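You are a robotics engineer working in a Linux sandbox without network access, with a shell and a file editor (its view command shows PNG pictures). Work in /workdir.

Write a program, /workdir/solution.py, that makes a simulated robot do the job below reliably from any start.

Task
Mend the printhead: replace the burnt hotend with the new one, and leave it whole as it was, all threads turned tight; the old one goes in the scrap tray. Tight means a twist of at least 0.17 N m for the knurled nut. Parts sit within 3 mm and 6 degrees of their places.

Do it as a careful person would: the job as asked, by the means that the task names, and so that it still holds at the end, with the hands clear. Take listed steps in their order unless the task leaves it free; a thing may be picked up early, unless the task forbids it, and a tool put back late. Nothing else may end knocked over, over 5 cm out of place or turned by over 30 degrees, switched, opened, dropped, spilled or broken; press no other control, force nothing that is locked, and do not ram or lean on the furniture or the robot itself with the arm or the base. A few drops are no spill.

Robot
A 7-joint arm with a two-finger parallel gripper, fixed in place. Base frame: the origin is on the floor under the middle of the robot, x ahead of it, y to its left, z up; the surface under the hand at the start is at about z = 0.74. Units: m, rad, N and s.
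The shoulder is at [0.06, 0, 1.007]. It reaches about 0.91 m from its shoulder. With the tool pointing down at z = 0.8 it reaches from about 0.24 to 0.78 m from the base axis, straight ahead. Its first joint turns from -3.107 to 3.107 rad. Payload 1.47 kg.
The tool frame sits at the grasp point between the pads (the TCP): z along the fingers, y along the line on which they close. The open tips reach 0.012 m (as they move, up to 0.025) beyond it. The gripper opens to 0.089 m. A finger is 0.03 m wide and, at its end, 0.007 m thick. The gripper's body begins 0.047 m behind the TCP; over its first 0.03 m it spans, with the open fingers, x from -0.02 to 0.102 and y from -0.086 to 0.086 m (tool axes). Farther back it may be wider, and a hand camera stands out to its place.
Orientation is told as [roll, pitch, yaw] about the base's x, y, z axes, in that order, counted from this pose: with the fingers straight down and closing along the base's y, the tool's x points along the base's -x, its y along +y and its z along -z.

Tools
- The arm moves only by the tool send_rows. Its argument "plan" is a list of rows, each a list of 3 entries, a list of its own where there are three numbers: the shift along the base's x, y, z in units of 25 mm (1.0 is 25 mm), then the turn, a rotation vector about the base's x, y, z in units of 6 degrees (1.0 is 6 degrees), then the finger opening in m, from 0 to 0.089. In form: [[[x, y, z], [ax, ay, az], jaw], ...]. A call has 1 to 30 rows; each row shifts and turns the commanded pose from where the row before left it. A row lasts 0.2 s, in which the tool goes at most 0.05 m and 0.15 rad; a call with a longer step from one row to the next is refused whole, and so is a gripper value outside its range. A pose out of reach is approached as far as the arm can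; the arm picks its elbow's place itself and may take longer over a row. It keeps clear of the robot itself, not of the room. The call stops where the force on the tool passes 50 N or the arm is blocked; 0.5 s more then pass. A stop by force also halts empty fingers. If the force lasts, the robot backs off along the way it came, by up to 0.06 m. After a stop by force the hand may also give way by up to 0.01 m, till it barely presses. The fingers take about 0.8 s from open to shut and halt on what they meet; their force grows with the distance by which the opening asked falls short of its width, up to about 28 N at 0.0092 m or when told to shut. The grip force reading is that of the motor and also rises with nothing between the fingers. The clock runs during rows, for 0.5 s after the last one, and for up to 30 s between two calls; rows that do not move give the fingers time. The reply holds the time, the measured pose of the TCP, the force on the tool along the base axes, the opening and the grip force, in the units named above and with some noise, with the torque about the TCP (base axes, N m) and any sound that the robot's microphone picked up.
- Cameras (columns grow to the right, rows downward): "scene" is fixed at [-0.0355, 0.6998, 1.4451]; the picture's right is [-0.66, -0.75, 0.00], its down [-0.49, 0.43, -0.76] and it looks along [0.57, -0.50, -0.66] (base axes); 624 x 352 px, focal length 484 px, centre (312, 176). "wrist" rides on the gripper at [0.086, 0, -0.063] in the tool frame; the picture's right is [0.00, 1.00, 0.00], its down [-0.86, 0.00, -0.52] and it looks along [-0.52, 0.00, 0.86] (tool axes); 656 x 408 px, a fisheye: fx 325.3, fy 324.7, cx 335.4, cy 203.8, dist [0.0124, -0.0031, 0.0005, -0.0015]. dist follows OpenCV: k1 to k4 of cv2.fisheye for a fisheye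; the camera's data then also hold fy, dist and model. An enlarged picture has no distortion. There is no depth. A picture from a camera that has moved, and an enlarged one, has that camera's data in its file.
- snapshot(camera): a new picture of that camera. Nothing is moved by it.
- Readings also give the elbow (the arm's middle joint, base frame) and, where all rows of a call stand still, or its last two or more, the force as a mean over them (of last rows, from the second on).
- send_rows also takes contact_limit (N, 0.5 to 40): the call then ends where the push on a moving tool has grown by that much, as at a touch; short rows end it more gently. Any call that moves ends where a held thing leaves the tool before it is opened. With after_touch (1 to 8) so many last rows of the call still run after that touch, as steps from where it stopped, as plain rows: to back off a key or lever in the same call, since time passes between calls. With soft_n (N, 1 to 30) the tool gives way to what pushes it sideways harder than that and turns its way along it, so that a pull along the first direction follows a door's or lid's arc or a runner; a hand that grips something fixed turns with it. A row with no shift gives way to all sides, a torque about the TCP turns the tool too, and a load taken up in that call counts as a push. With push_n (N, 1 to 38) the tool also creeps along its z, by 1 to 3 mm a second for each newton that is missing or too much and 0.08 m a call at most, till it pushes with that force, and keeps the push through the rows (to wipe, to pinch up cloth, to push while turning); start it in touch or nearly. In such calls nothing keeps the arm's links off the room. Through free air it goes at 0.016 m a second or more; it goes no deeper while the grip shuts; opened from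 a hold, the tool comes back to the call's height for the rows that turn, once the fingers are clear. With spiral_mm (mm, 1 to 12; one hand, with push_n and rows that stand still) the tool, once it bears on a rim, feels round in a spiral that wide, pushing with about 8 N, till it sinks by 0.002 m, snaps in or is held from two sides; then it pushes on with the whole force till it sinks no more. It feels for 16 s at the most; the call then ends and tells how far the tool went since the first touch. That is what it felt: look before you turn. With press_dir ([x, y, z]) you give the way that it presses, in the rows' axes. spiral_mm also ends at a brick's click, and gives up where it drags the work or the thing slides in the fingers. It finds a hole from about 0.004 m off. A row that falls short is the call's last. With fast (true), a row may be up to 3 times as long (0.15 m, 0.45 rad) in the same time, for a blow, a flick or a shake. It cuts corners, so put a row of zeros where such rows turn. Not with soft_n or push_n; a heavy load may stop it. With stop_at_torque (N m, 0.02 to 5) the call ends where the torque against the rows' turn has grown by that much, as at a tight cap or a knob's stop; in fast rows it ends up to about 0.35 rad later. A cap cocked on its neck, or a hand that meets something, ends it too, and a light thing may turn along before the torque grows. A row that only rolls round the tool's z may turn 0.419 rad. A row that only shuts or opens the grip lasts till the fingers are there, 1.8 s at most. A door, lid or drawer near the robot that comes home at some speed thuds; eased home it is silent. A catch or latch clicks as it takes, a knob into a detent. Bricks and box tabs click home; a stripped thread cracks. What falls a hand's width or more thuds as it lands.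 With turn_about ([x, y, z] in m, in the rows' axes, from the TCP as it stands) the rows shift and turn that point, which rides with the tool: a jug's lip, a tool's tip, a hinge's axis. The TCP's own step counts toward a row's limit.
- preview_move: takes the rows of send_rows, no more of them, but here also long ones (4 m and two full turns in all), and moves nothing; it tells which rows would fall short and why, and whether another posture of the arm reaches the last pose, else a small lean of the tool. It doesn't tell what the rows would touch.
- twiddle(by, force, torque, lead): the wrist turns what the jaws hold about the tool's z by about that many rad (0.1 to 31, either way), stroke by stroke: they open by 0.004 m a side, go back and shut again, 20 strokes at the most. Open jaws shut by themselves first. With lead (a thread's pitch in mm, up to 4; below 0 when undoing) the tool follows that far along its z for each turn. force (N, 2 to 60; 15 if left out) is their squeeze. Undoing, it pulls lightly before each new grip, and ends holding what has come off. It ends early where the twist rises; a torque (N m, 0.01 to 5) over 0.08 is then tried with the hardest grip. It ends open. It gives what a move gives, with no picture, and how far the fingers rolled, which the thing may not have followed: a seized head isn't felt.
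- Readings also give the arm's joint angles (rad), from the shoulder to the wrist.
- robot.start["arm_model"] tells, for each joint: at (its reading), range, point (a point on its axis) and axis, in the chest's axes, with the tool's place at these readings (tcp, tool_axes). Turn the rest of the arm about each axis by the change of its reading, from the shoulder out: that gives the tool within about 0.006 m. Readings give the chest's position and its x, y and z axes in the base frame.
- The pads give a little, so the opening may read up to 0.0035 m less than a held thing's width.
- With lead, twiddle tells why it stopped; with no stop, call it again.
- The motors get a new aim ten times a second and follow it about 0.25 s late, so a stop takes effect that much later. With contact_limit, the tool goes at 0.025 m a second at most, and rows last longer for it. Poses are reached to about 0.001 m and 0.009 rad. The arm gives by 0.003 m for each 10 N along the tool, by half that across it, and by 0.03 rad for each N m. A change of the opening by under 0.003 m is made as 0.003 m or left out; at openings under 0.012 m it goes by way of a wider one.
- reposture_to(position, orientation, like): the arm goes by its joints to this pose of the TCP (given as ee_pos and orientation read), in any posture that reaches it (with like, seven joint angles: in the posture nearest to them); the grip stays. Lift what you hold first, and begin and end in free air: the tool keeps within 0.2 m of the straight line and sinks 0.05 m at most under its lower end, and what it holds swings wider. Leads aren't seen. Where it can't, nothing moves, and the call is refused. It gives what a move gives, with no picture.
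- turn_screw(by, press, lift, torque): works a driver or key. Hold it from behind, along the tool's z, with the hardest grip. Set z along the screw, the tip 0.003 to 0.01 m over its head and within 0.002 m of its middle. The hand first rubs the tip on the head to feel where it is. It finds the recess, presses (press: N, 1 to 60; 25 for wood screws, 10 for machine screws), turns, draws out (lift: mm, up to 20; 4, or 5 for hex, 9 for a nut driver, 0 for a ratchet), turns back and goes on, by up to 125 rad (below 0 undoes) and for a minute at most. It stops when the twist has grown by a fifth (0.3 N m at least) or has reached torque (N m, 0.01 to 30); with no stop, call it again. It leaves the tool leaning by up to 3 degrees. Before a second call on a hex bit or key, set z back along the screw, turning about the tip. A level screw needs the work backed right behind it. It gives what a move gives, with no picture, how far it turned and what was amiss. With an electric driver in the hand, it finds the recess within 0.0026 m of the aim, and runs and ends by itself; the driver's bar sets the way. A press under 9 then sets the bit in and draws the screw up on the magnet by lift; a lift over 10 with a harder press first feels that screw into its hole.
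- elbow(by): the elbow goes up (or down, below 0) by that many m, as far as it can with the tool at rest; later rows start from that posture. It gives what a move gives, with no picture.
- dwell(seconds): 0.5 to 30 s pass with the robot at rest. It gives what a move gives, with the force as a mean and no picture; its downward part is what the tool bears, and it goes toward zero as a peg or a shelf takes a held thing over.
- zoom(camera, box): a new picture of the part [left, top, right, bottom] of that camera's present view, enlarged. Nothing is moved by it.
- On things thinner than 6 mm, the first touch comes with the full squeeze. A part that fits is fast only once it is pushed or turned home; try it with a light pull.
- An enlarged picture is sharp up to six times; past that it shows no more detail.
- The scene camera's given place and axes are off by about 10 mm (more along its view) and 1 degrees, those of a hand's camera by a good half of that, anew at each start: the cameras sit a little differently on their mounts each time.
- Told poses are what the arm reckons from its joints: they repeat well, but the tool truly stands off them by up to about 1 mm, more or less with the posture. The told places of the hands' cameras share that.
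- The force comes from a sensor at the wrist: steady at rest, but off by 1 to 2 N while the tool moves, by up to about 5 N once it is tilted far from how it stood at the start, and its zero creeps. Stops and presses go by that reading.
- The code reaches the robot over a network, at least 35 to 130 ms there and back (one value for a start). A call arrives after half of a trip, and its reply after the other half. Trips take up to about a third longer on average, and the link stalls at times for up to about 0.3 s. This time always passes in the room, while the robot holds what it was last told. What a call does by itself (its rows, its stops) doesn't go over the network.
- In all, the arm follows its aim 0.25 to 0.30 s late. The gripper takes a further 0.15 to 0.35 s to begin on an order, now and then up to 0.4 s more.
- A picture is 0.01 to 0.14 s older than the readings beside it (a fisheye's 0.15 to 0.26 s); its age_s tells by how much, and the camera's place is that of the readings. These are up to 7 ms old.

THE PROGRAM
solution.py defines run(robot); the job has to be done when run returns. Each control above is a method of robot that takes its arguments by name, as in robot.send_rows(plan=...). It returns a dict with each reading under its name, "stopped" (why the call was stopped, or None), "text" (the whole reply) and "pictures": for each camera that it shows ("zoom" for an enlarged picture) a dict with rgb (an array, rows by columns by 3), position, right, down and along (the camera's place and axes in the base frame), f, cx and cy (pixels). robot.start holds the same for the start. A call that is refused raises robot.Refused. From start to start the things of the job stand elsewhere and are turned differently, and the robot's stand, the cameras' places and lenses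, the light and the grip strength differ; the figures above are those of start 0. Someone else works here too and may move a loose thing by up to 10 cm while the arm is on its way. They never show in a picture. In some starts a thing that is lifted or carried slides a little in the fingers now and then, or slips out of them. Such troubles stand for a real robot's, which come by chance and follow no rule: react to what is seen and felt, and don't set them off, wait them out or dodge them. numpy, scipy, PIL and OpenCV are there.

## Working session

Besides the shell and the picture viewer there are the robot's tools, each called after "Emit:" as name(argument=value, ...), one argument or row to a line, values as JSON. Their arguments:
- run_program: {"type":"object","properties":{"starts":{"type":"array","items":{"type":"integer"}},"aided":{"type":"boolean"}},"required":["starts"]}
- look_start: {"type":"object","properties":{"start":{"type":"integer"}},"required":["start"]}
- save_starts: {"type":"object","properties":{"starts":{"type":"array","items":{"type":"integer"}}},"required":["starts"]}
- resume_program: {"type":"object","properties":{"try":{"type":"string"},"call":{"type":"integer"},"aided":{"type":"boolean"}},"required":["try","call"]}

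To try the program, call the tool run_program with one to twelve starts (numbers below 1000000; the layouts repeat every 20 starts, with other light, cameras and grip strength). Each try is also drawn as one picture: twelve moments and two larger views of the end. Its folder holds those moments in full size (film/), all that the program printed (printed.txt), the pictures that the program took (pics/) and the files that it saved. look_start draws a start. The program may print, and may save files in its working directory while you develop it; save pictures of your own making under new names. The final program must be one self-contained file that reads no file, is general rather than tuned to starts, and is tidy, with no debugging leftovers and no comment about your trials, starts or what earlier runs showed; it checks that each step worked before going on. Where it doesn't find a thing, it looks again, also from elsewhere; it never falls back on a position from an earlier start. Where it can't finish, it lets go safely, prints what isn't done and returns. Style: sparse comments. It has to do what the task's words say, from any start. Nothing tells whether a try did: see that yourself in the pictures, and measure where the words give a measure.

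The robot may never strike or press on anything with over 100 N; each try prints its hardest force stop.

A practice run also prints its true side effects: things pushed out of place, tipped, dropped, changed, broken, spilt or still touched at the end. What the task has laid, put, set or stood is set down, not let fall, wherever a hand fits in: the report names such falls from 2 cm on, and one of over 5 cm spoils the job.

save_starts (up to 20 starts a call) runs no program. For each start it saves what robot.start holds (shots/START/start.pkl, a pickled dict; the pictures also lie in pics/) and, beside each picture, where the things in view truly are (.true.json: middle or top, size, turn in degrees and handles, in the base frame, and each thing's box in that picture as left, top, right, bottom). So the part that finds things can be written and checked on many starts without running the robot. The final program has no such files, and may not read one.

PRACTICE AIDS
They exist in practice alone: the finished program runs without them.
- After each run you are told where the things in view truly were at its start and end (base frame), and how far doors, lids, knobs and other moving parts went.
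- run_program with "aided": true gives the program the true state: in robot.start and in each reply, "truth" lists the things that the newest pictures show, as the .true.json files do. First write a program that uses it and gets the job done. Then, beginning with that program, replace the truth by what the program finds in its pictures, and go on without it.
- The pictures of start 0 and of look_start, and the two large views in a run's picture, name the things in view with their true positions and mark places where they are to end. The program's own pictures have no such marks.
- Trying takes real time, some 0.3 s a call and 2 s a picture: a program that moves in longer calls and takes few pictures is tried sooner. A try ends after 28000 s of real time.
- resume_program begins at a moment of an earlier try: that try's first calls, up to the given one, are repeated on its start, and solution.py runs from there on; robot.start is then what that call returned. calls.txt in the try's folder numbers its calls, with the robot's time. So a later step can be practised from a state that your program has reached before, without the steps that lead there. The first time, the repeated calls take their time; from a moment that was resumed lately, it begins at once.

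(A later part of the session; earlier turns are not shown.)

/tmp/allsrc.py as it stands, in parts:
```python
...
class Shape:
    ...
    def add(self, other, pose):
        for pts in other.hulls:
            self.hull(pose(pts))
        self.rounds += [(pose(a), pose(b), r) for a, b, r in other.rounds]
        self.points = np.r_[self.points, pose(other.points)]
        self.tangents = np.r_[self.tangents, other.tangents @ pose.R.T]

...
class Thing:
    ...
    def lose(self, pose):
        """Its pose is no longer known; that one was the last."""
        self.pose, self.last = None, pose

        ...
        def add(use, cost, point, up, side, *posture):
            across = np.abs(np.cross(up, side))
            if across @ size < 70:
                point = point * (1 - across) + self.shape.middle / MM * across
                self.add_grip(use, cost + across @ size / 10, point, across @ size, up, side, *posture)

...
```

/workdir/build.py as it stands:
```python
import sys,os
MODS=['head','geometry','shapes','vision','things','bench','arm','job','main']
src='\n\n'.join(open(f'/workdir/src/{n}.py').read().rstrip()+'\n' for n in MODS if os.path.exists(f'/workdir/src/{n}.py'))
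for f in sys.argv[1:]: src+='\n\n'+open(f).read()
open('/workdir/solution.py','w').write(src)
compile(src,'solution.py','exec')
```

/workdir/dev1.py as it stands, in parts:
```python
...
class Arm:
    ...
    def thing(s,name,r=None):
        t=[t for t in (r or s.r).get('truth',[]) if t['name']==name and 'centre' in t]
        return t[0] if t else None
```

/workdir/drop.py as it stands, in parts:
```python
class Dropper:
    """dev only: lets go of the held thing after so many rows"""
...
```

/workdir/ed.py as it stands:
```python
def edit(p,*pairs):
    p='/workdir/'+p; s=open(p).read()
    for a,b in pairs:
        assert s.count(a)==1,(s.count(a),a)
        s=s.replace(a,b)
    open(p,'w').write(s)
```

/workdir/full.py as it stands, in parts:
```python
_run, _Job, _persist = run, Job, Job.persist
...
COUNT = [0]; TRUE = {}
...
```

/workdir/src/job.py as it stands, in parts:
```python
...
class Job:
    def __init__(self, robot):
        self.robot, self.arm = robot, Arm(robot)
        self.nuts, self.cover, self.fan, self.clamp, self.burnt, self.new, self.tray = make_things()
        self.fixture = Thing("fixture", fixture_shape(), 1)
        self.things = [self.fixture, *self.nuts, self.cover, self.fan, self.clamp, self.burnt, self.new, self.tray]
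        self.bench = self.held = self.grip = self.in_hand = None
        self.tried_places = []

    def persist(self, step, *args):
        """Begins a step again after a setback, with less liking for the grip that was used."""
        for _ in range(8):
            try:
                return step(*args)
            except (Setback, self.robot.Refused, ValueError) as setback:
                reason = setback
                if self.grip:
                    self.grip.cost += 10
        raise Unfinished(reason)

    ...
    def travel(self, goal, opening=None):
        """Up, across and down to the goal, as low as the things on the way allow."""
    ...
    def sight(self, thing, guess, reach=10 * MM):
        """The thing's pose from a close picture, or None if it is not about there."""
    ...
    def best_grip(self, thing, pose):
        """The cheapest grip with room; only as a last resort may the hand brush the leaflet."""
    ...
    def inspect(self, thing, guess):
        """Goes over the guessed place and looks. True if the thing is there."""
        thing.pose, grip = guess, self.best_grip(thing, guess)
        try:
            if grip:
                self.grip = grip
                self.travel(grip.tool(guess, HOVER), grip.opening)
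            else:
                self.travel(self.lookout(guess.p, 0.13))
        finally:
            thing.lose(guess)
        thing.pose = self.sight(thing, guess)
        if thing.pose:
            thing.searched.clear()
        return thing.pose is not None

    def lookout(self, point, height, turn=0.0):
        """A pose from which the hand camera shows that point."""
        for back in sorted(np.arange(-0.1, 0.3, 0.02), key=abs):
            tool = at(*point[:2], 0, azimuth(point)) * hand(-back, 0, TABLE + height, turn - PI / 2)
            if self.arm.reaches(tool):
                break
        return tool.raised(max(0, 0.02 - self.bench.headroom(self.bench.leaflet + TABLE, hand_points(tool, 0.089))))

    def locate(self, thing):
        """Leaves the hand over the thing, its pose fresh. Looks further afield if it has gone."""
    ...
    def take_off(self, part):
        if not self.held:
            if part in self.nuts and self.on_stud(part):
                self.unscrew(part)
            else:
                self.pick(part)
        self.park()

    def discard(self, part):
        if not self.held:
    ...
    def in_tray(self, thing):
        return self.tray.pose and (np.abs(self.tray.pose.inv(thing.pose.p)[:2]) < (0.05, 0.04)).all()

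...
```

View /tmp/m.png

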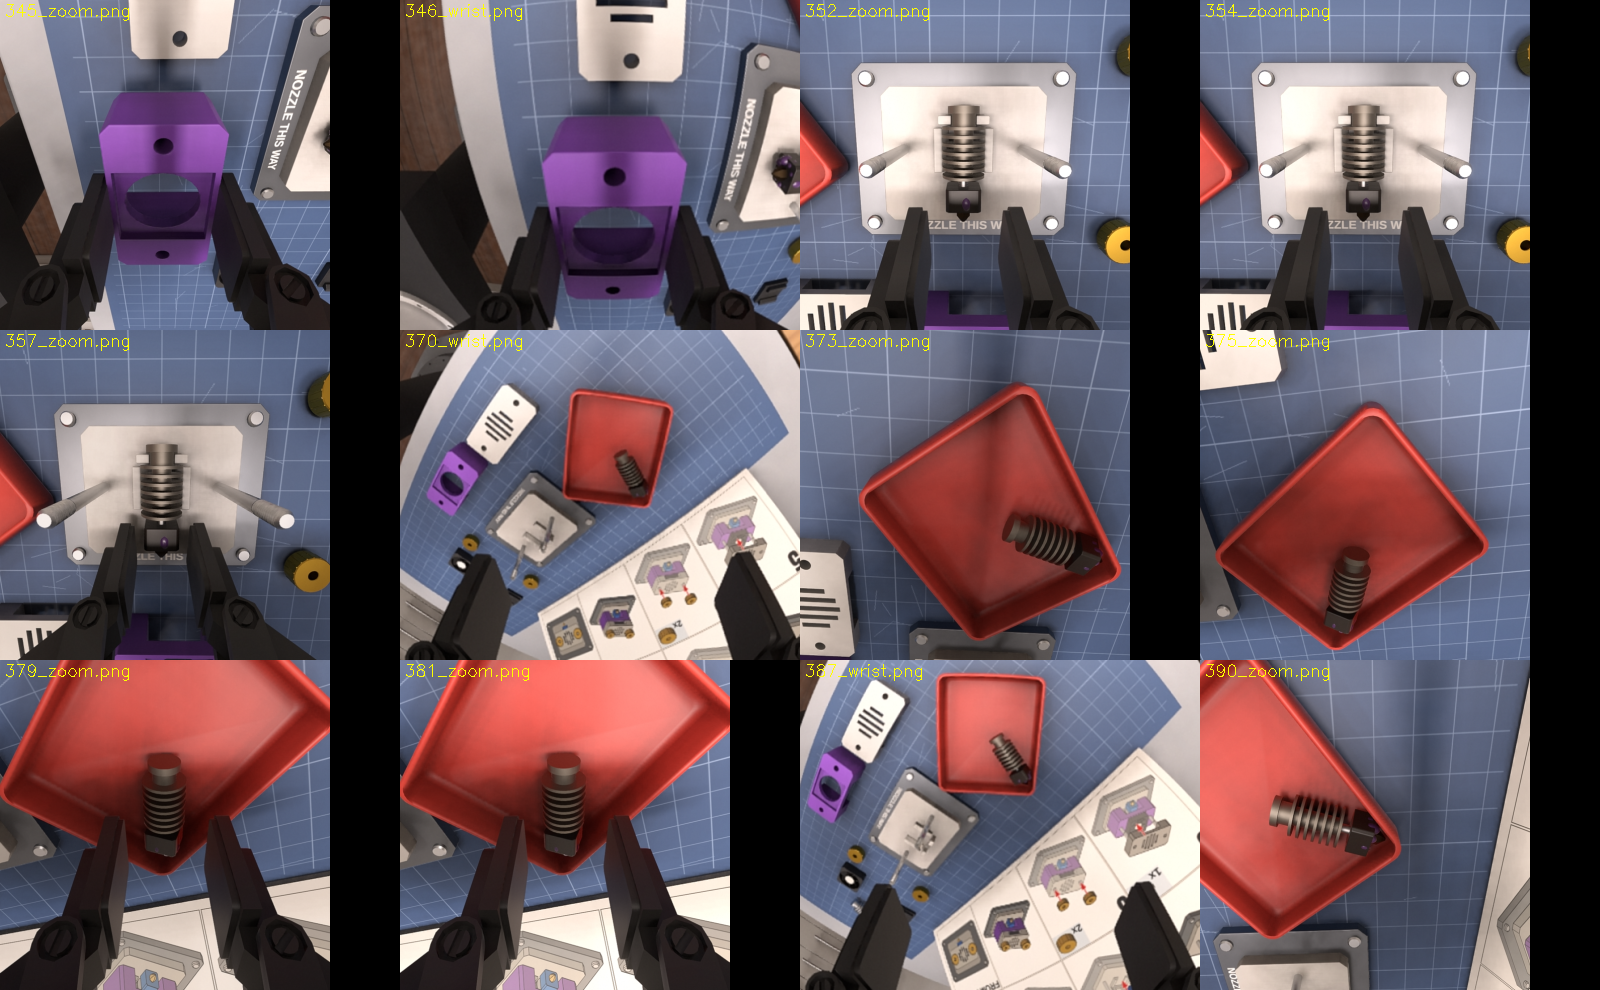

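```bash
cd /workdir; python3 - <<'E'
from ed import edit
edit('src/job.py',
("""                self.travel(self.lookout(guess.p, 0.13))
        finally:
            thing.lose(guess)
        thing.pose = self.sight(thing, guess)
""","""                self.travel(self.lookout(guess.p, 0.13))
        except (Blocked, self.robot.Refused):
            thing.lose(guess)
            raise
        thing.lose(guess)
        thing.pose = self.sight(thing, guess)
"""),
("""        self.tried_places = []

    def persist""","""        self.tried_places, self.setbacks = [], 0

    def persist"""),
("""        for _ in range(8):
            try:
                return step(*args)
            except (Setback, self.robot.Refused, ValueError) as setback:
                reason = setback
""","""        self.setbacks = 0
        while self.setbacks < 8:
            try:
                return step(*args)
            except (Setback, self.robot.Refused, ValueError) as setback:
                reason = setback
                self.setbacks += 1
"""),
("""        if not self.held:
            self.locate(part)
            # Even if it has fallen into the tray, it is set down properly where the hand fits in.
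            if self.in_tray(part) and not self.best_grip(part, part.pose):
                return
""","""        if not self.held:
            if self.setbacks:
                self.locate(self.tray)
            self.locate(part)
            # Even if it has fallen into the tray, it is set down properly where the hand fits in.
            if self.in_tray(part) and (self.setbacks > 2 or not self.best_grip(part, part.pose)):
                return
"""))
E
cat drop.py e8.py dev.py full.py; cat seed.txt
```

```text
class Dropper:
    """dev only: lets go of the held thing after so many rows"""
    def __init__(s, robot): s.r = robot; s.start = robot.start; s.Refused = robot.Refused; s.rows = None; s.extra = 0
    def __getattr__(s, name): return getattr(s.r, name)
    def send_rows(s, plan, **kw):
        if s.rows is None or not JOB.held or kw or len(plan) < 4: return s.r.send_rows(plan=plan, **kw)
        if s.rows >= len(plan) + 2:
            s.rows -= len(plan) + 2; return s.r.send_rows(plan=plan, **kw)
        k, s.rows = s.rows, None
        plan = plan + [[[0, 0, 0], [0, 0, 0], 0.0]] * 6
        w = min(0.089, JOB.arm.width + 0.008)
        plan = [[a, b, w if i >= k else 0.0] for i, (a, b, _) in enumerate(plan[:k + 4])][:30]
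        r = s.r.send_rows(plan=plan)
        JOB.arm.jaw = w
        log('DROP', JOB.held.name, 'row', k, mm(JOB.fixture.pose.inv((JOB.arm.pose * JOB.in_hand).p)))
        r['stopped'] = 'the held thing left the tool'; return r
# forced drops during the real steps
ARGS=open('/workdir/seed.txt').read().split(); SEED,SRC=int(ARGS[0]),ARGS[1]
def run(robot):
    D=Dropper(robot); job=restore(D,f'/workdir/runs/{SRC}/state_{ARGS[2]}.pkl'); rng=np.random.default_rng(SEED)
    T=dict(nut=job.nuts[0],nut1=job.nuts[1],cover=job.cover,fan=job.fan,clamp=job.clamp,new=job.new,burnt=job.burnt)
    for item in ARGS[3:]:
        step,name,count=item.split(':'); t=T[name]; EVENTS.clear(); left=[int(count)]
        def arm_drop():
            if left[0]>0 and job.grip.use=='seat': left[0]-=1; D.rows=int(rng.integers(3,26))
        D.on_pick=arm_drop
        try:
            log('=====',item)
            job.persist(getattr(job,step),t)
            D.rows=None
        except Exception as e:
            log(traceback.format_exc()); print(item,*EVENTS,repr(e)); return
        print(item,*EVENTS)
_pick=Job.pick
def pick(job,thing):
    _pick(job,thing); EVENTS.append(job.grip.use[0]) if job.grip.use!='seat' else None; job.robot.r.on_pick()
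Job.pick=pick
# ---- dev hooks
import pickle, time, traceback, os
np.set_printoptions(precision=4, suppress=True, linewidth=200)
LOG = []
def log(*a):
    with open('log.txt', 'a') as f: print(*a, file=f)
class Spy:
    def __init__(s, robot, n=0): s.r = robot; s.start = robot.start; s.Refused = robot.Refused; s.n = n; s.truth = {}
    def __getattr__(s, name):
        f = getattr(s.r, name)
        def g(**kw):
            try: r = f(**kw)
            except s.r.Refused as e:
                log('REFUSED', name, str(e)[:200]); raise
            s.n += 1
            for t in r.get('truth') or []:
                if 'centre' in t: s.truth[t['name']] = t
            s.last_truth = r.get('truth') or getattr(s, 'last_truth', None)
            if 'ee_pos' in r:
                ex = [l[:110] for l in r['text'].split('\n') if l.split(':')[0] not in ('time','ee_pos','orientation','ft_force','ft_torque','gripper_width','grasp_force','joint angles','elbow','chest position','chest axes',"joints allow a turn about the tool's z of",'mean force')]
                a = {k: v for k, v in kw.items() if k != 'plan'}
                if 'plan' in kw: a['n'] = len(kw['plan']); a['d'] = (np.sum([p[0] for p in kw['plan']], 0) * 25).round(1).tolist()
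                ex += [(t['centre'][2], t['yaw']) for t in r.get('truth') or [] if name == 'twiddle' and 'nut' in t['name']]
                log(f"  {s.n} {name if name != 'send_rows' else ''} {a} t{r['time']}", *[str(r[k]).replace(' ', '') for k in ('ee_pos', 'orientation', 'ft_force', 'gripper_width', 'grasp_force')], r['ft_torque'][2], 'j3,7', r['joint angles'][2], r['joint angles'][6], ex or '')
            return r
        return g
def mm(p): return (np.array(p) * 1e3).round(1).tolist()
def show(p): return None if p is None else f"{mm(p.p)} yaw {p.yaw / DEG:.1f} tilt {p.tilt / DEG:.1f}"
JOB = None
_support = View.support
def support(view, shape, pose, others=()):
    s = _support(view, shape, pose, others)
    name = next((t.name for t in JOB.things if t.shape is shape), 'head')
    log(f"    fit#{JOB.robot.n} {name}{' (held)' if JOB.held and JOB.held.shape is shape else ''} support {s:.2f} {show(pose)}", 'fx', show(JOB.fixture.pose.inv * pose))
    pickle.dump(dict(key=[*view.pic['position'], view.pic['cx'], view.pic['cy'], view.pic['f']], n=JOB.robot.n, name=name, held=bool(JOB.held and JOB.held.shape is shape), pose=(pose.p, pose.R), tcp=view.tool.p, w=JOB.arm.width, s=s, told=(view.mount.told.p, view.mount.told.R), mount=(view.mount.pose.p, view.mount.pose.R), cast=view.mount.cast,
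                     others=[(next(t.name for t in JOB.things if t.shape is sh), po.p, po.R) for sh, po in others]), open('fits.pkl', 'ab'))
    return s
View.support = support
def _note(cls):
    def init(self, msg): Exception.__init__(self, msg); log('!!', cls.__name__, msg); 'slipped' in str(msg) or EVENTS.append(str(msg)[:45])
    cls.__init__ = init
_note(Setback); _note(Unfinished)
def pk(p): return None if p is None else (p.p, p.R)
def up(p): return None if p is None else Pose(*p)
def save(job, tag):
    a = job.arm; b = job.bench
    st = dict(n=job.robot.n, told=pk(a.mount.told), mount=pk(a.mount.pose), cast=a.mount.cast, aim=pk(a.aim), jaw=a.jaw, lens=a.lens.pic, shoulder=a.shoulder, now={k: v for k, v in a.now.items() if k != 'pictures'},
              poses=[pk(t.pose) for t in job.things], seats=[pk(t.seat) for t in job.things], bench=(pk(b.frame), b.bare, b.clutter, b.leaflet.astype(np.float16)),
              lastp=[pk(t.last) for t in job.things], held=job.held and job.things.index(job.held), in_hand=pk(job.in_hand), grip=job.held and job.held.grips.index(job.grip))
    pickle.dump(st, open(f'state_{tag}.pkl', 'wb')); log('== saved', tag, 'call', job.robot.n)
def restore(robot, path):
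    global JOB
    st = pickle.load(open(path, 'rb')); spy = Spy(robot, st['n'])
    spy.start = dict(st['now'], pictures=dict(wrist=st['lens']), arm_model=dict(point=[0, np.zeros(3)]))
    JOB = job = globals().get("_Job", Job)(spy); a = job.arm
    a.mount.told, a.mount.pose, a.mount.cast, a.aim, a.jaw, a.shoulder = up(st['told']), up(st['mount']), st['cast'], up(st['aim']), st['jaw'], st['shoulder']
    for t, p, q in zip(job.things, st['poses'], st['seats']): t.pose, t.seat = up(p), up(q)
    b = job.bench = Bench.__new__(Bench); b.frame = up(st['bench'][0]); b.bare, b.clutter, b.leaflet = st['bench'][1], st['bench'][2], st['bench'][3].astype(float)
    v, u = np.mgrid[0:0.64:CELL, 0:0.92:CELL]; b.cells = b.frame(np.stack([u, v, 0 * u], -1))
    b.off_mat = ndimage.distance_transform_edt(cv2.fillConvexPoly(np.ones(u.shape, np.uint8), cv2.convexHull(np.argwhere(b.bare.T).astype(np.int32)), 0)) * CELL
    if st['held']: job.held = job.things[st['held']]; job.grip = job.held.grips[st['grip']]
    for t, p in zip(job.things, st.get('lastp', [])): t.last = up(p)
    job.in_hand = up(st['in_hand'])
    return job
def fresh(robot):
    global JOB
    JOB = Job(Spy(robot)); return JOB
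def mapimg(job, name):
    b = job.bench; h = b.heights(job.bodies()) - TABLE
    im = np.dstack([b.bare * 160, (h * 3000).clip(0, 255), b.clutter * 255]).astype(np.uint8)[::-1]
    cv2.imwrite(name, im)
EVENTS = []; NREC = [0]
NAMES = {'nut': 'knurled nut', 'left nut': 'knurled nut', 'right nut': 'knurled nut', 'fan cover': 'grey fan cover', 'fan': 'black fan', 'clamp': 'purple clamp'}
_identify = identify
def identify(views, thing, place, drop, others, seats):
    global support
    View.support = _support; t0 = time.time()
    s, pose = _identify(views, thing, place, drop, others, seats)
    View.support = support
    job = JOB; found = pose; pose = pose or Pose(place); m = pose(thing.shape.middle)
    c = [x for x in getattr(job.robot, 'last_truth', None) or [] if x['name'] == NAMES.get(thing.name, thing.name) and 'centre' in x]
    c = min(c, key=lambda x: np.linalg.norm(np.array(x['centre']) - m)) if c else None
    err = np.abs(m - c['centre']).max() * 1e3 if c else -1
    log('IDENTIFY', thing.name, f'{s:.2f}', 'fx', show(job.fixture.pose.inv * pose), 'truth', c and (mm(job.fixture.pose.inv(c['centre'])), c['tilt']), f'err {err:.1f} {time.time() - t0:.0f}s')
    EVENTS.append(f"[{s:.2f} e{err:.0f} t{pose.tilt / DEG:.0f}/{c and c['tilt']}]")
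    a = job.arm
    pickle.dump(dict(name=thing.name, last=place, truth=c, views=[(x.pic, x.tool.p, a.width) for x in views[:1] + views], mount=(pk(a.mount.told), pk(a.mount.pose), a.mount.cast), poses=[pk(x.pose) for x in job.things], idx=job.things.index(thing), frame=pk(job.bench.frame)), open(f'drop_{NREC[0]:02d}.pkl', 'wb')); NREC[0] += 1
    return s, found
_run, _Job, _persist = run, Job, Job.persist
def Job(robot):
    global JOB
    JOB = _Job(robot); return JOB
COUNT = [0]; TRUE = {}
def persist(job, step, *args):
    log('=====', step.__name__, *[a.name for a in args])
    r = _persist(job, step, *args)
    COUNT[0] += 1; save(JOB, str(COUNT[0]))
    if COUNT[0] in (1, 6): mapimg(JOB, f'map{COUNT[0]}.png')
    if COUNT[0] in (1, 8, 9, 10, 11, 13):
        log('TRUE', COUNT[0], [(t['name'].split()[-1] if 'hotend' not in t['name'] else t['name'][:3], t['centre'], t['yaw'], t['tilt']) for t in job.robot.last_truth or [] if 'centre' in t])
    return r
_Job.persist = persist
def run(robot):
    import resource
    try: _run(Spy(robot))
    except Exception:
        log(traceback.format_exc()); print(traceback.format_exc()[-600:])
    log('MEM', resource.getrusage(0).ru_maxrss // 1024, 'CPU', round(time.process_time()))
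040_start60 JKL 10
```

```bash
cd /workdir; cat > stress.py <<'E'
# whole job with forced drops (build: dev.py drop.py full.py stress.py)
_pick = _Job.pick
DROPPED = set()
def pick(job, thing):
    _pick(job, thing); arm_drop(job, thing)
def arm_drop(job, thing):
    key = (COUNT[0], thing.name)
    if key not in DROPPED and RNG.random() < (0.9 if 'burnt' in thing.name else 0.3):
        DROPPED.add(key); job.robot.r.rows = int(RNG.integers(3, 26))
_Job.pick = pick
_unscrew = _Job.unscrew
def unscrew(job, nut):
    _unscrew(job, nut); arm_drop(job, nut)
_Job.unscrew = unscrew
_let_go = _Job.let_go
def let_go(job, pose):
    job.robot.r.rows = None; _let_go(job, pose)
_Job.let_go = let_go
_run2 = run
def run(robot):
    global RNG
    RNG = np.random.default_rng(int(np.array(robot.start['pictures']['wrist']['rgb']).sum()))
    _run2(Dropper(robot))
E
cat rep.py; python3 build.py dev.py drop.py full.py stress.py
```

```text
import sys,re,glob
for r in sys.argv[1:]:
  for d in sorted(glob.glob(f'/workdir/runs/{r}*')):
    try: L=open(d+'/log.txt').read()
    except FileNotFoundError: continue
    out=[]
    for b in L.split('===== ')[1:]:
        name=b.split('\n')[0]; tag=''.join(w[0] for w in name.replace('_',' ').split()); ev=[]
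        for l in b.split('\n'):
            if l.startswith('!!'): ev.append(re.sub(r'^!! \w+ (the |a )?','',l)[:42])
            elif l.startswith('IDENTIFY'): ev.append('I'+re.search(r' (\d\.\d\d) ',l).group(1)+'/'+re.search(r'tilt (\d+)',l).group(1))
            elif l.startswith('REFUSED'): ev.append(l[:40])
        k=b.count("'contact_limit': 4,")
        if tag[0]=='m' and k>1: ev.append(f'{k}tries')
        if ev: out.append(f"{tag}: "+', '.join(ev))
    low=sorted((float(s),n) for n,s in re.findall(r'fit#\d+ (.*?) support (\S+)',L) if n not in('head','fixture'))[:2]
    T=re.search(r'TRUE 13 (.*)',L); tilt=T and [t for n,c,y,t in eval(T.group(1)) if n=='new']
    print(d.split('/')[-1][4:],'|'.join(out),low,'roll',tilt)
```

Emit:
run_program(
  starts=[1008,110,111,112,113,114,115,116],
  aided=true,
)

```text
start 1008: the program ran to its end; ended at 785 s after 474 calls; force stops 0; side effects: none; picture: runs/047_start1008/film.png
truly, at the start (base frame, m): new hotend middle [0.464, 0.051, 0.751], turned 70.0 degrees; purple clamp middle [0.465, 0.27, 0.774], turned -90.0 degrees; black fan middle [0.465, 0.27, 0.793], turned -90.0 degrees; grey fan cover middle [0.465, 0.27, 0.798], turned -90.0 degrees; knurled nut middle [0.465, 0.303, 0.813], turned -90.0 degrees; knurled nut middle [0.465, 0.237, 0.813], turned -90.0 degrees; burnt hotend middle [0.458, 0.27, 0.769], turned -90.0 degrees; scrap tray top [0.457, 0.416, 0.744], turned -55.0 degrees
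truly, at the end (base frame, m): new hotend middle [0.464, 0.051, 0.751], turned 70.0 degrees; purple clamp middle [0.357, 0.522, 0.756], turned -90.0 degrees; black fan middle [0.348, 0.265, 0.747], turned 15.0 degrees; grey fan cover middle [0.365, 0.091, 0.748], turned -90.0 degrees; knurled nut middle [0.35, 0.353, 0.747], turned -135.0 degrees; knurled nut middle [0.414, 0.169, 0.747], turned -130.0 degrees; burnt hotend middle [0.376, 0.321, 0.751], turned -110.0 degrees; scrap tray top [0.457, 0.416, 0.744], turned -55.0 degrees; scrap tray middle [0.457, 0.416, 0.753], turned -55.0 degrees; leaflet middle [0.682, 0.301, 0.873], turned -92.0 degrees
Stopped: the fingers met something at the burnt hotend. Not done: put the burnt hotend in the scrap tray; fit the new hotend; fit the clamp; fit the fan; fit the fan cover; screw the right nut on tight; screw the left nut on tight.

start 110: the program ran to its end; ended at 2793 s after 902 calls; force stops 0; side effects: none; picture: runs/047_start110/film.png
truly, at the start (base frame, m): new hotend middle [0.347, 0.421, 0.751], turned -160.0 degrees; purple clamp middle [0.244, 0.484, 0.774], turned -45.0 degrees; black fan middle [0.244, 0.484, 0.793], turned -45.0 degrees; grey fan cover middle [0.244, 0.484, 0.798], turned -45.0 degrees; knurled nut middle [0.221, 0.508, 0.813], turned -45.0 degrees; knurled nut middle [0.267, 0.461, 0.813], turned -45.0 degrees; burnt hotend middle [0.239, 0.479, 0.769], turned -45.0 degrees; scrap tray top [0.104, 0.541, 0.744], turned -13.0 degrees; scrap tray middle [0.104, 0.541, 0.753], turned -13.0 degrees; orange filament spool middle [-0.18, 0.81, 0.816], turned -40.0 degrees
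truly, at the end (base frame, m): new hotend middle [0.37, 0.431, 0.751], turned 14.0 degrees; purple clamp middle [0.318, 0.405, 0.76], turned -6.0 degrees; black fan middle [0.283, 0.317, 0.747], turned -45.0 degrees; grey fan cover middle [0.153, 0.661, 0.748], turned -46.0 degrees; knurled nut middle [0.233, 0.343, 0.747], turned -78.0 degrees; knurled nut middle [0.153, 0.399, 0.747], turned -65.0 degrees; burnt hotend middle [0.239, 0.479, 0.769], turned -45.0 degrees; scrap tray top [0.096, 0.542, 0.744], turned -11.0 degrees; leaflet middle [0.466, 0.558, 0.873], turned -52.0 degrees; scrap tray middle [0.096, 0.542, 0.753], turned -11.0 degrees
Stopped: the clamp was not found. Not done: take off the clamp; put the burnt hotend in the scrap tray; fit the new hotend; fit the clamp; fit the fan; fit the fan cover; screw the right nut on tight; screw the left nut on tight.

start 111: the program ran to its end; ended at 2163 s after 1048 calls; force stops 0; side effects: none; picture: runs/047_start111/film.png
truly, at the start (base frame, m): new hotend middle [0.195, 0.355, 0.751], turned 51.0 degrees; purple clamp middle [0.208, 0.52, 0.774], turned -45.0 degrees; black fan middle [0.208, 0.52, 0.793], turned -45.0 degrees; grey fan cover middle [0.208, 0.52, 0.798], turned -45.0 degrees; knurled nut middle [0.185, 0.543, 0.813], turned -45.0 degrees; knurled nut middle [0.232, 0.496, 0.813], turned -45.0 degrees; burnt hotend middle [0.203, 0.514, 0.769], turned -45.0 degrees; scrap tray top [0.135, 0.762, 0.744], turned -26.0 degrees; leaflet middle [0.381, 0.574, 0.873], turned -39.0 degrees
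truly, at the end (base frame, m): new hotend middle [0.195, 0.355, 0.751], turned 51.0 degrees; purple clamp middle [0.208, 0.52, 0.774], turned -45.0 degrees; black fan middle [0.208, 0.52, 0.793], turned -45.0 degrees; grey fan cover middle [0.208, 0.52, 0.798], turned -45.0 degrees; knurled nut middle [0.185, 0.543, 0.813], turned -45.0 degrees; burnt hotend middle [0.203, 0.514, 0.769], turned -45.0 degrees; scrap tray top [0.135, 0.762, 0.744], turned -26.0 degrees; leaflet middle [0.381, 0.574, 0.873], turned -39.0 degrees; scrap tray middle [0.135, 0.762, 0.753], turned -26.0 degrees
Stopped: the right nut was not found. Not done: take off the right nut; take off the left nut; take off the fan cover; take off the fan; take off the clamp; put the burnt hotend in the scrap tray; fit the new hotend; fit the clamp; fit the fan; fit the fan cover; screw the right nut on tight; screw the left nut on tight.

start 112: the program ran to its end; ended at 1092 s after 770 calls; force stops 0; side effects: none; picture: runs/047_start112/film.png
truly, at the start (base frame, m): new hotend middle [0.42, -0.341, 0.751], turned -25.0 degrees; purple clamp middle [0.414, -0.244, 0.774], turned -135.0 degrees; grey fan cover middle [0.414, -0.244, 0.798], turned -135.0 degrees; knurled nut middle [0.437, -0.221, 0.813], turned -135.0 degrees; knurled nut middle [0.39, -0.267, 0.813], turned -135.0 degrees; burnt hotend middle [0.408, -0.239, 0.769], turned -135.0 degrees; scrap tray top [0.498, -0.034, 0.744], turned -158.0 degrees; leaflet middle [0.536, -0.438, 0.873], turned -135.0 degrees
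truly, at the end (base frame, m): new hotend middle [0.409, -0.239, 0.769], turned -135.0 degrees; purple clamp middle [0.414, -0.245, 0.774], turned -135.0 degrees; black fan middle [0.414, -0.245, 0.793], turned -135.0 degrees; grey fan cover middle [0.413, -0.244, 0.798], turned -135.0 degrees; knurled nut middle [0.437, -0.221, 0.813], turned 178.0 degrees; knurled nut middle [0.39, -0.267, 0.813], turned -175.0 degrees; burnt hotend middle [0.5, -0.037, 0.755], turned -83.0 degrees; scrap tray top [0.498, -0.034, 0.744], turned -158.0 degrees; leaflet middle [0.536, -0.438, 0.873], turned -135.0 degrees; scrap tray middle [0.498, -0.034, 0.753], turned -158.0 degrees
The hotend is replaced and both nuts are tight.

start 113: the program ran to its end; ended at 1034 s after 735 calls; force stops 0; side effects: none; picture: runs/047_start113/film.png
truly, at the start (base frame, m): new hotend middle [0.573, 0.2, 0.751], turned 42.0 degrees; purple clamp middle [0.565, 0.07, 0.774], turned -90.0 degrees; black fan middle [0.565, 0.07, 0.793], turned -90.0 degrees; grey fan cover middle [0.565, 0.07, 0.798], turned -90.0 degrees; knurled nut middle [0.565, 0.103, 0.813], turned -90.0 degrees; knurled nut middle [0.565, 0.037, 0.813], turned -90.0 degrees; burnt hotend middle [0.558, 0.07, 0.769], turned -90.0 degrees; scrap tray top [0.58, 0.319, 0.744], turned -74.0 degrees
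truly, at the end (base frame, m): new hotend middle [0.557, 0.069, 0.769], turned -89.0 degrees; purple clamp middle [0.564, 0.07, 0.774], turned -90.0 degrees; black fan middle [0.564, 0.071, 0.793], turned -90.0 degrees; grey fan cover middle [0.566, 0.07, 0.798], turned -90.0 degrees; knurled nut middle [0.565, 0.103, 0.813], turned -137.0 degrees; knurled nut middle [0.565, 0.037, 0.813], turned -124.0 degrees; burnt hotend middle [0.581, 0.319, 0.755], turned -60.0 degrees; scrap tray top [0.58, 0.319, 0.744], turned -74.0 degrees; leaflet middle [0.789, 0.119, 0.873], turned -93.0 degrees; scrap tray middle [0.58, 0.319, 0.753], turned -74.0 degrees
The hotend is replaced and both nuts are tight.

start 114: the program ran to its end; ended at 1319 s after 906 calls; force stops 0; side effects: none; picture: runs/047_start114/film.png
truly, at the start (base frame, m): new hotend middle [0.374, 0.16, 0.751], turned -177.0 degrees; purple clamp middle [0.465, 0.27, 0.774], turned -90.0 degrees; grey fan cover middle [0.465, 0.27, 0.798], turned -90.0 degrees; knurled nut middle [0.465, 0.303, 0.813], turned -90.0 degrees; knurled nut middle [0.465, 0.237, 0.813], turned -90.0 degrees; burnt hotend middle [0.458, 0.27, 0.769], turned -90.0 degrees; scrap tray top [0.409, 0.51, 0.744], turned -98.0 degrees; leaflet middle [0.672, 0.211, 0.873], turned -89.0 degrees
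truly, at the end (base frame, m): new hotend middle [0.458, 0.27, 0.769], turned -90.0 degrees; purple clamp middle [0.465, 0.269, 0.774], turned -90.0 degrees; black fan middle [0.466, 0.269, 0.793], turned 0.0 degrees; grey fan cover middle [0.465, 0.269, 0.798], turned -89.0 degrees; knurled nut middle [0.465, 0.303, 0.813], turned -151.0 degrees; knurled nut middle [0.465, 0.237, 0.813], turned 135.0 degrees; burnt hotend middle [0.42, 0.474, 0.755], turned -98.0 degrees; scrap tray top [0.411, 0.509, 0.744], turned -96.0 degrees; leaflet middle [0.672, 0.211, 0.873], turned -89.0 degrees; scrap tray middle [0.411, 0.509, 0.753], turned -96.0 degrees
The hotend is replaced and both nuts are tight.

start 115: the program ran to its end; ended at 1251 s after 813 calls; force stops 0; side effects: none; picture: runs/047_start115/film.png
truly, at the start (base frame, m): new hotend middle [0.556, -0.091, 0.751], turned -39.0 degrees; purple clamp middle [0.465, 0.17, 0.774], turned -90.0 degrees; black fan middle [0.465, 0.17, 0.793], turned -90.0 degrees; grey fan cover middle [0.465, 0.17, 0.798], turned -90.0 degrees; knurled nut middle [0.465, 0.203, 0.813], turned -90.0 degrees; knurled nut middle [0.465, 0.137, 0.813], turned -90.0 degrees; burnt hotend middle [0.457, 0.17, 0.769], turned -90.0 degrees; scrap tray top [0.388, 0.381, 0.744], turned -82.0 degrees; scrap tray middle [0.388, 0.381, 0.753], turned -82.0 degrees; leaflet middle [0.672, 0.184, 0.873], turned -89.0 degrees; orange filament spool middle [0.395, 0.7, 0.816], turned -85.0 degrees
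truly, at the end (base frame, m): new hotend middle [0.458, 0.171, 0.769], turned -91.0 degrees; purple clamp middle [0.465, 0.171, 0.774], turned -90.0 degrees; black fan middle [0.464, 0.171, 0.793], turned -90.0 degrees; grey fan cover middle [0.465, 0.17, 0.798], turned -90.0 degrees; knurled nut middle [0.465, 0.203, 0.813], turned -144.0 degrees; knurled nut middle [0.465, 0.137, 0.813], turned -140.0 degrees; burnt hotend middle [0.384, 0.395, 0.755], turned 37.0 degrees; scrap tray top [0.386, 0.39, 0.744], turned -83.0 degrees; leaflet middle [0.672, 0.184, 0.873], turned -89.0 degrees; scrap tray middle [0.386, 0.39, 0.753], turned -83.0 degrees
The hotend is replaced and both nuts are tight.

start 116: the program ran to its end; ended at 835 s after 548 calls; force stops 0; side effects: none; picture: runs/047_start116/film.png
truly, at the start (base frame, m): new hotend middle [0.158, 0.462, 0.751], turned -91.0 degrees; purple clamp middle [0.244, 0.555, 0.774], turned -45.0 degrees; black fan middle [0.244, 0.555, 0.793], turned -45.0 degrees; grey fan cover middle [0.244, 0.555, 0.798], turned -45.0 degrees; knurled nut middle [0.221, 0.578, 0.813], turned -45.0 degrees; knurled nut middle [0.267, 0.532, 0.813], turned -45.0 degrees; burnt hotend middle [0.239, 0.55, 0.769], turned -45.0 degrees; scrap tray top [0.108, 0.644, 0.744], turned -73.0 degrees; scrap tray middle [0.108, 0.644, 0.753], turned -73.0 degrees
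truly, at the end (base frame, m): new hotend middle [0.239, 0.549, 0.769], turned -45.0 degrees; purple clamp middle [0.244, 0.556, 0.774], turned -45.0 degrees; black fan middle [0.244, 0.556, 0.795], turned -45.0 degrees; grey fan cover middle [0.274, 0.446, 0.762], turned -4.0 degrees; knurled nut middle [0.368, 0.504, 0.747], turned -80.0 degrees; knurled nut middle [0.278, 0.448, 0.747], turned -77.0 degrees; burnt hotend middle [0.104, 0.646, 0.755], turned 2.0 degrees; scrap tray top [0.108, 0.644, 0.744], turned -73.0 degrees; leaflet middle [0.382, 0.719, 0.873], turned -45.0 degrees; scrap tray middle [0.108, 0.644, 0.753], turned -73.0 degrees
Stopped: the fan cover has moved. Not done: fit the fan cover; screw the right nut on tight; screw the left nut on tight.
```

```bash
cd /workdir; python3 rep.py 047 | cut -c1-520; grep -c DROP runs/047*/log.txt | tr '\n' ' '; for s in 1008 110 111 116; do echo == $s; grep -E "^DROP|^IDENTIFY" runs/047_start$s/log.txt | cut -c1-170 | head -9; done
```

```text
start1008 dbh: burnt hotend slipped out of the fingers, I0.00/0, I0.00/0, I0.00/0, I0.00/0, I0.82/0, fingers met something at the burnt hotend, I0.84/0, fingers met something at the burnt hotend, I0.84/0, fingers met something at the burnt hotend, I0.85/0, fingers met something at the burnt hotend, I0.83/0, fingers met something at the burnt hotend, I0.83/0, fingers met something at the burnt hotend, I0.83/0, fingers met something at the burnt hotend, fingers met something at the burnt hotend [(0.85, 'left nut'), (
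start110 torn: right nut slipped out of the fingers, I0.92/2, I0.38/90, I0.90/1|toln: something is in the way of the left nut|tofc: fan cover slipped out of the fingers, I0.90/0|toc: clamp slipped out of the fingers, I0.00/0, I0.00/0, I0.00/0, I0.00/0, I0.00/0, I0.00/0, I0.00/0, I0.00/0, I0.00/0, I0.00/0, I0.00/0, I0.00/0, clamp was not found, I0.44/97, I0.00/0, I0.00/0, I0.00/0, I0.00/0, I0.41/102, I0.00/0, I0.00/0, I0.00/0, I0.00/0, I0.00/0, I0.00/0, clamp was not found, I0.00/0, I0.00/0, I0.00/0, I0.00/0, I0.00/
start111 torn: right nut slipped out of the fingers, I0.61/5, I0.00/0, I0.66/89, I0.54/6, I0.61/18, I0.48/65, I0.00/0, I0.00/0, I0.42/90, I0.00/0, I0.54/80, I0.38/180, I0.61/86, I0.00/0, I0.59/108, I0.38/180, I0.00/0, I0.76/85, I0.42/28, I0.00/0, I0.36/90, I0.36/90, I0.59/76, I0.00/0, right nut was not found, I0.59/103, I0.53/158, I0.48/94, I0.56/89, I0.00/0, I0.43/90, I0.38/180, I0.60/86, I0.00/0, I0.45/102, I0.00/0, I0.51/11, I0.59/85, I0.00/0, I0.40/0, I0.00/0, I0.44/86, I0.76/88, I0.64/81, I0.00/0, I0.44/73, I0
start112 torn: right nut slipped out of the fingers, I0.90/29, right nut slipped out of the fingers, I0.92/30|dbh: burnt hotend slipped out of the fingers, I0.00/0, I0.89/5|mc: 3tries [(0.66, 'scrap tray'), (0.83, 'right nut')] roll [3]
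start113 dbh: burnt hotend slipped out of the fingers, I0.91/15|mc: 3tries|mfc: 2tries|soln: left nut slipped out of the fingers, I0.92/2 [(0.81, 'burnt hotend (held)'), (0.82, 'scrap tray')] roll [3]
start114 tofc: fan cover slipped out of the fingers, I0.94/0|tof: fan slipped out of the fingers, I0.95/0|toc: clamp slipped out of the fingers, I0.97/19|dbh: burnt hotend slipped out of the fingers, I0.89/21|mc: 3tries|sorn: right nut slipped out of the fingers, I0.90/178|soln: left nut slipped out of the fingers, I0.00/0, I0.92/0 [(0.71, 'right nut (held)'), (0.72, 'right nut')] roll [1]
start115 tofc: fan cover slipped out of the fingers, I0.89/0|dbh: burnt hotend slipped out of the fingers, I0.86/3|mnh: I0.84/0|mc: 3tries|mfc: fan cover slipped out of the fingers, I0.97/6, 2tries|soln: left nut slipped out of the fingers, I0.88/2 [(0.48, 'new hotend'), (0.78, 'right nut')] roll [2]
start116 mnh: 4tries|mc: 3tries|mfc: fan cover slipped out of the fingers, I0.58/95, I0.97/179, fan cover has moved, fan cover has moved, fan cover has moved, fan cover has moved, fan cover has moved, fan cover has moved, fan cover has moved, fan cover has moved [(0.56, 'clamp'), (0.73, 'fan cover')] roll None
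runs/047_start1008/log.txt:1 runs/047_start110/log.txt:3 runs/047_start111/log.txt:0 runs/047_start112/log.txt:3 runs/047_start113/log.txt:2 runs/047_start114/log.txt:6 runs/047_start115/log.txt:4 runs/047_start116/log.txt:2 == 1008
DROP burnt hotend row 7 [0.5, -8.3, 34.5]
IDENTIFY burnt hotend 0.00 fx [0.0, -8.0, 24.2] yaw 90.0 tilt 0.0 truth ([-50.9, -89.3, 11.0], 166) err 81.3 11s
IDENTIFY burnt hotend 0.00 fx [172.0, 54.0, 8.0] yaw 90.0 tilt 0.0 truth ([-50.9, -89.3, 11.0], 166) err 222.8 9s
IDENTIFY burnt hotend 0.00 fx [4.0, -134.0, 8.0] yaw 90.0 tilt 0.0 truth ([-50.9, -89.3, 11.0], 166) err 54.9 6s
IDENTIFY burnt hotend 0.00 fx [10.0, 26.0, 24.2] yaw 90.0 tilt 0.0 truth ([-50.9, -89.3, 11.0], 166) err 115.3 7s
IDENTIFY burnt hotend 0.82 fx [-51.3, -89.0, 11.0] yaw 159.7 tilt 0.0 truth ([-50.9, -89.3, 11.0], 166) err 0.4 21s
IDENTIFY burnt hotend 0.84 fx [-51.5, -89.0, 11.0] yaw 159.7 tilt 0.0 truth ([-50.9, -89.3, 11.0], 166) err 0.5 12s
IDENTIFY burnt hotend 0.84 fx [-51.3, -89.1, 11.0] yaw 159.7 tilt 0.0 truth ([-50.9, -89.3, 11.0], 166) err 0.4 18s
IDENTIFY burnt hotend 0.85 fx [-51.4, -89.0, 11.0] yaw 159.7 tilt 0.0 truth ([-50.9, -89.3, 11.0], 166) err 0.5 15s
== 110
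DROP right nut row 9 [33.4, -0.5, 84.8]
IDENTIFY right nut 0.92 fx [100.4, -68.4, -1.3] yaw 55.0 tilt 2.0 truth ([100.6, -68.3, 7.0], 0) err 1.5 5s
IDENTIFY right nut 0.38 fx [151.8, 54.1, 12.4] yaw -180.0 tilt 90.0 truth ([191.2, -28.9, 7.0], 0) err 81.8 5s
IDENTIFY right nut 0.90 fx [190.6, -29.2, -1.3] yaw 59.9 tilt 1.6 truth ([191.2, -28.9, 7.0], 0) err 1.5 6s
DROP fan cover row 3 [0.1, -0.7, 85.1]
IDENTIFY fan cover 0.90 fx [-92.3, 70.6, -0.8] yaw 55.6 tilt 0.5 truth ([-92.9, 70.7, 8.0], 0) err 0.8 28s
DROP clamp row 5 [0.2, -0.6, 85.8]
IDENTIFY clamp 0.00 fx [100.0, -24.0, 8.0] yaw 44.9 tilt 0.0 truth ([108.5, -4.0, 20.0], 175) err 20.1 23s
IDENTIFY clamp 0.00 fx [126.0, 0.0, 8.0] yaw 44.9 tilt 0.0 truth ([108.5, -4.0, 20.0], 175) err 15.2 32s
== 111
IDENTIFY right nut 0.61 fx [-38.4, -11.8, 78.7] yaw 39.6 tilt 5.8 truth ([-33.1, 0.1, 73.0], 0) err 12.4 4s
IDENTIFY right nut 0.00 fx [0.0, 0.0, 74.0] yaw 44.6 tilt 0.0 truth ([-33.1, 0.1, 73.0], 0) err 23.4 4s
IDENTIFY right nut 0.66 fx [-22.4, 37.2, 28.0] yaw 76.5 tilt 89.8 truth ([-33.1, 0.1, 73.0], 0) err 45.0 5s
IDENTIFY right nut 0.54 fx [-33.2, -13.5, 79.6] yaw 50.0 tilt 6.4 truth ([-33.1, 0.1, 73.0], 0) err 13.3 4s
IDENTIFY right nut 0.61 fx [-41.4, -7.2, 79.6] yaw 49.0 tilt 18.6 truth ([-33.1, 0.1, 73.0], 0) err 13.1 4s
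IDENTIFY right nut 0.48 fx [-23.2, -61.3, 11.7] yaw -71.6 tilt 65.5 truth ([-33.1, 0.1, 73.0], 0) err 58.5 5s
IDENTIFY right nut 0.00 fx [-18.0, -184.0, 8.0] yaw 44.6 tilt 0.0 truth ([-33.1, 0.1, 73.0], 0) err 141.6 6s
IDENTIFY right nut 0.00 fx [26.0, -184.0, 8.0] yaw 44.6 tilt 0.0 truth ([-33.1, 0.1, 73.0], 0) err 172.5 9s
IDENTIFY right nut 0.42 fx [-171.4, 78.4, 12.3] yaw -91.8 tilt 90.0 truth ([-33.1, 0.1, 73.0], 0) err 158.7 7s
== 116
DROP fan row 2 [-1.8, -0.9, 49.3]
DROP fan cover row 9 [179.6, -35.6, 13.6]
IDENTIFY fan cover 0.58 fx [-18.1, 45.4, 28.6] yaw -0.5 tilt 95.5 truth ([98.6, -56.1, 22.0], 180) err 148.7 19s
IDENTIFY fan cover 0.97 fx [99.2, -56.1, 29.2] yaw 173.7 tilt 179.9 truth ([98.6, -56.1, 22.0], 180) err 0.8 27s
```

```bash
cd /workdir; python3 - <<'E'
import cv2,numpy as np
ims=[]
for s in (1008,110,111,116):
    im=cv2.imread(f'runs/047_start{s}/film.png')[600:,640:]; ims.append(im)
cv2.imwrite('/tmp/m.png',np.vstack([np.hstack(ims[:2]),np.hstack(ims[2:])]))
E
```

```text
(no output)
```

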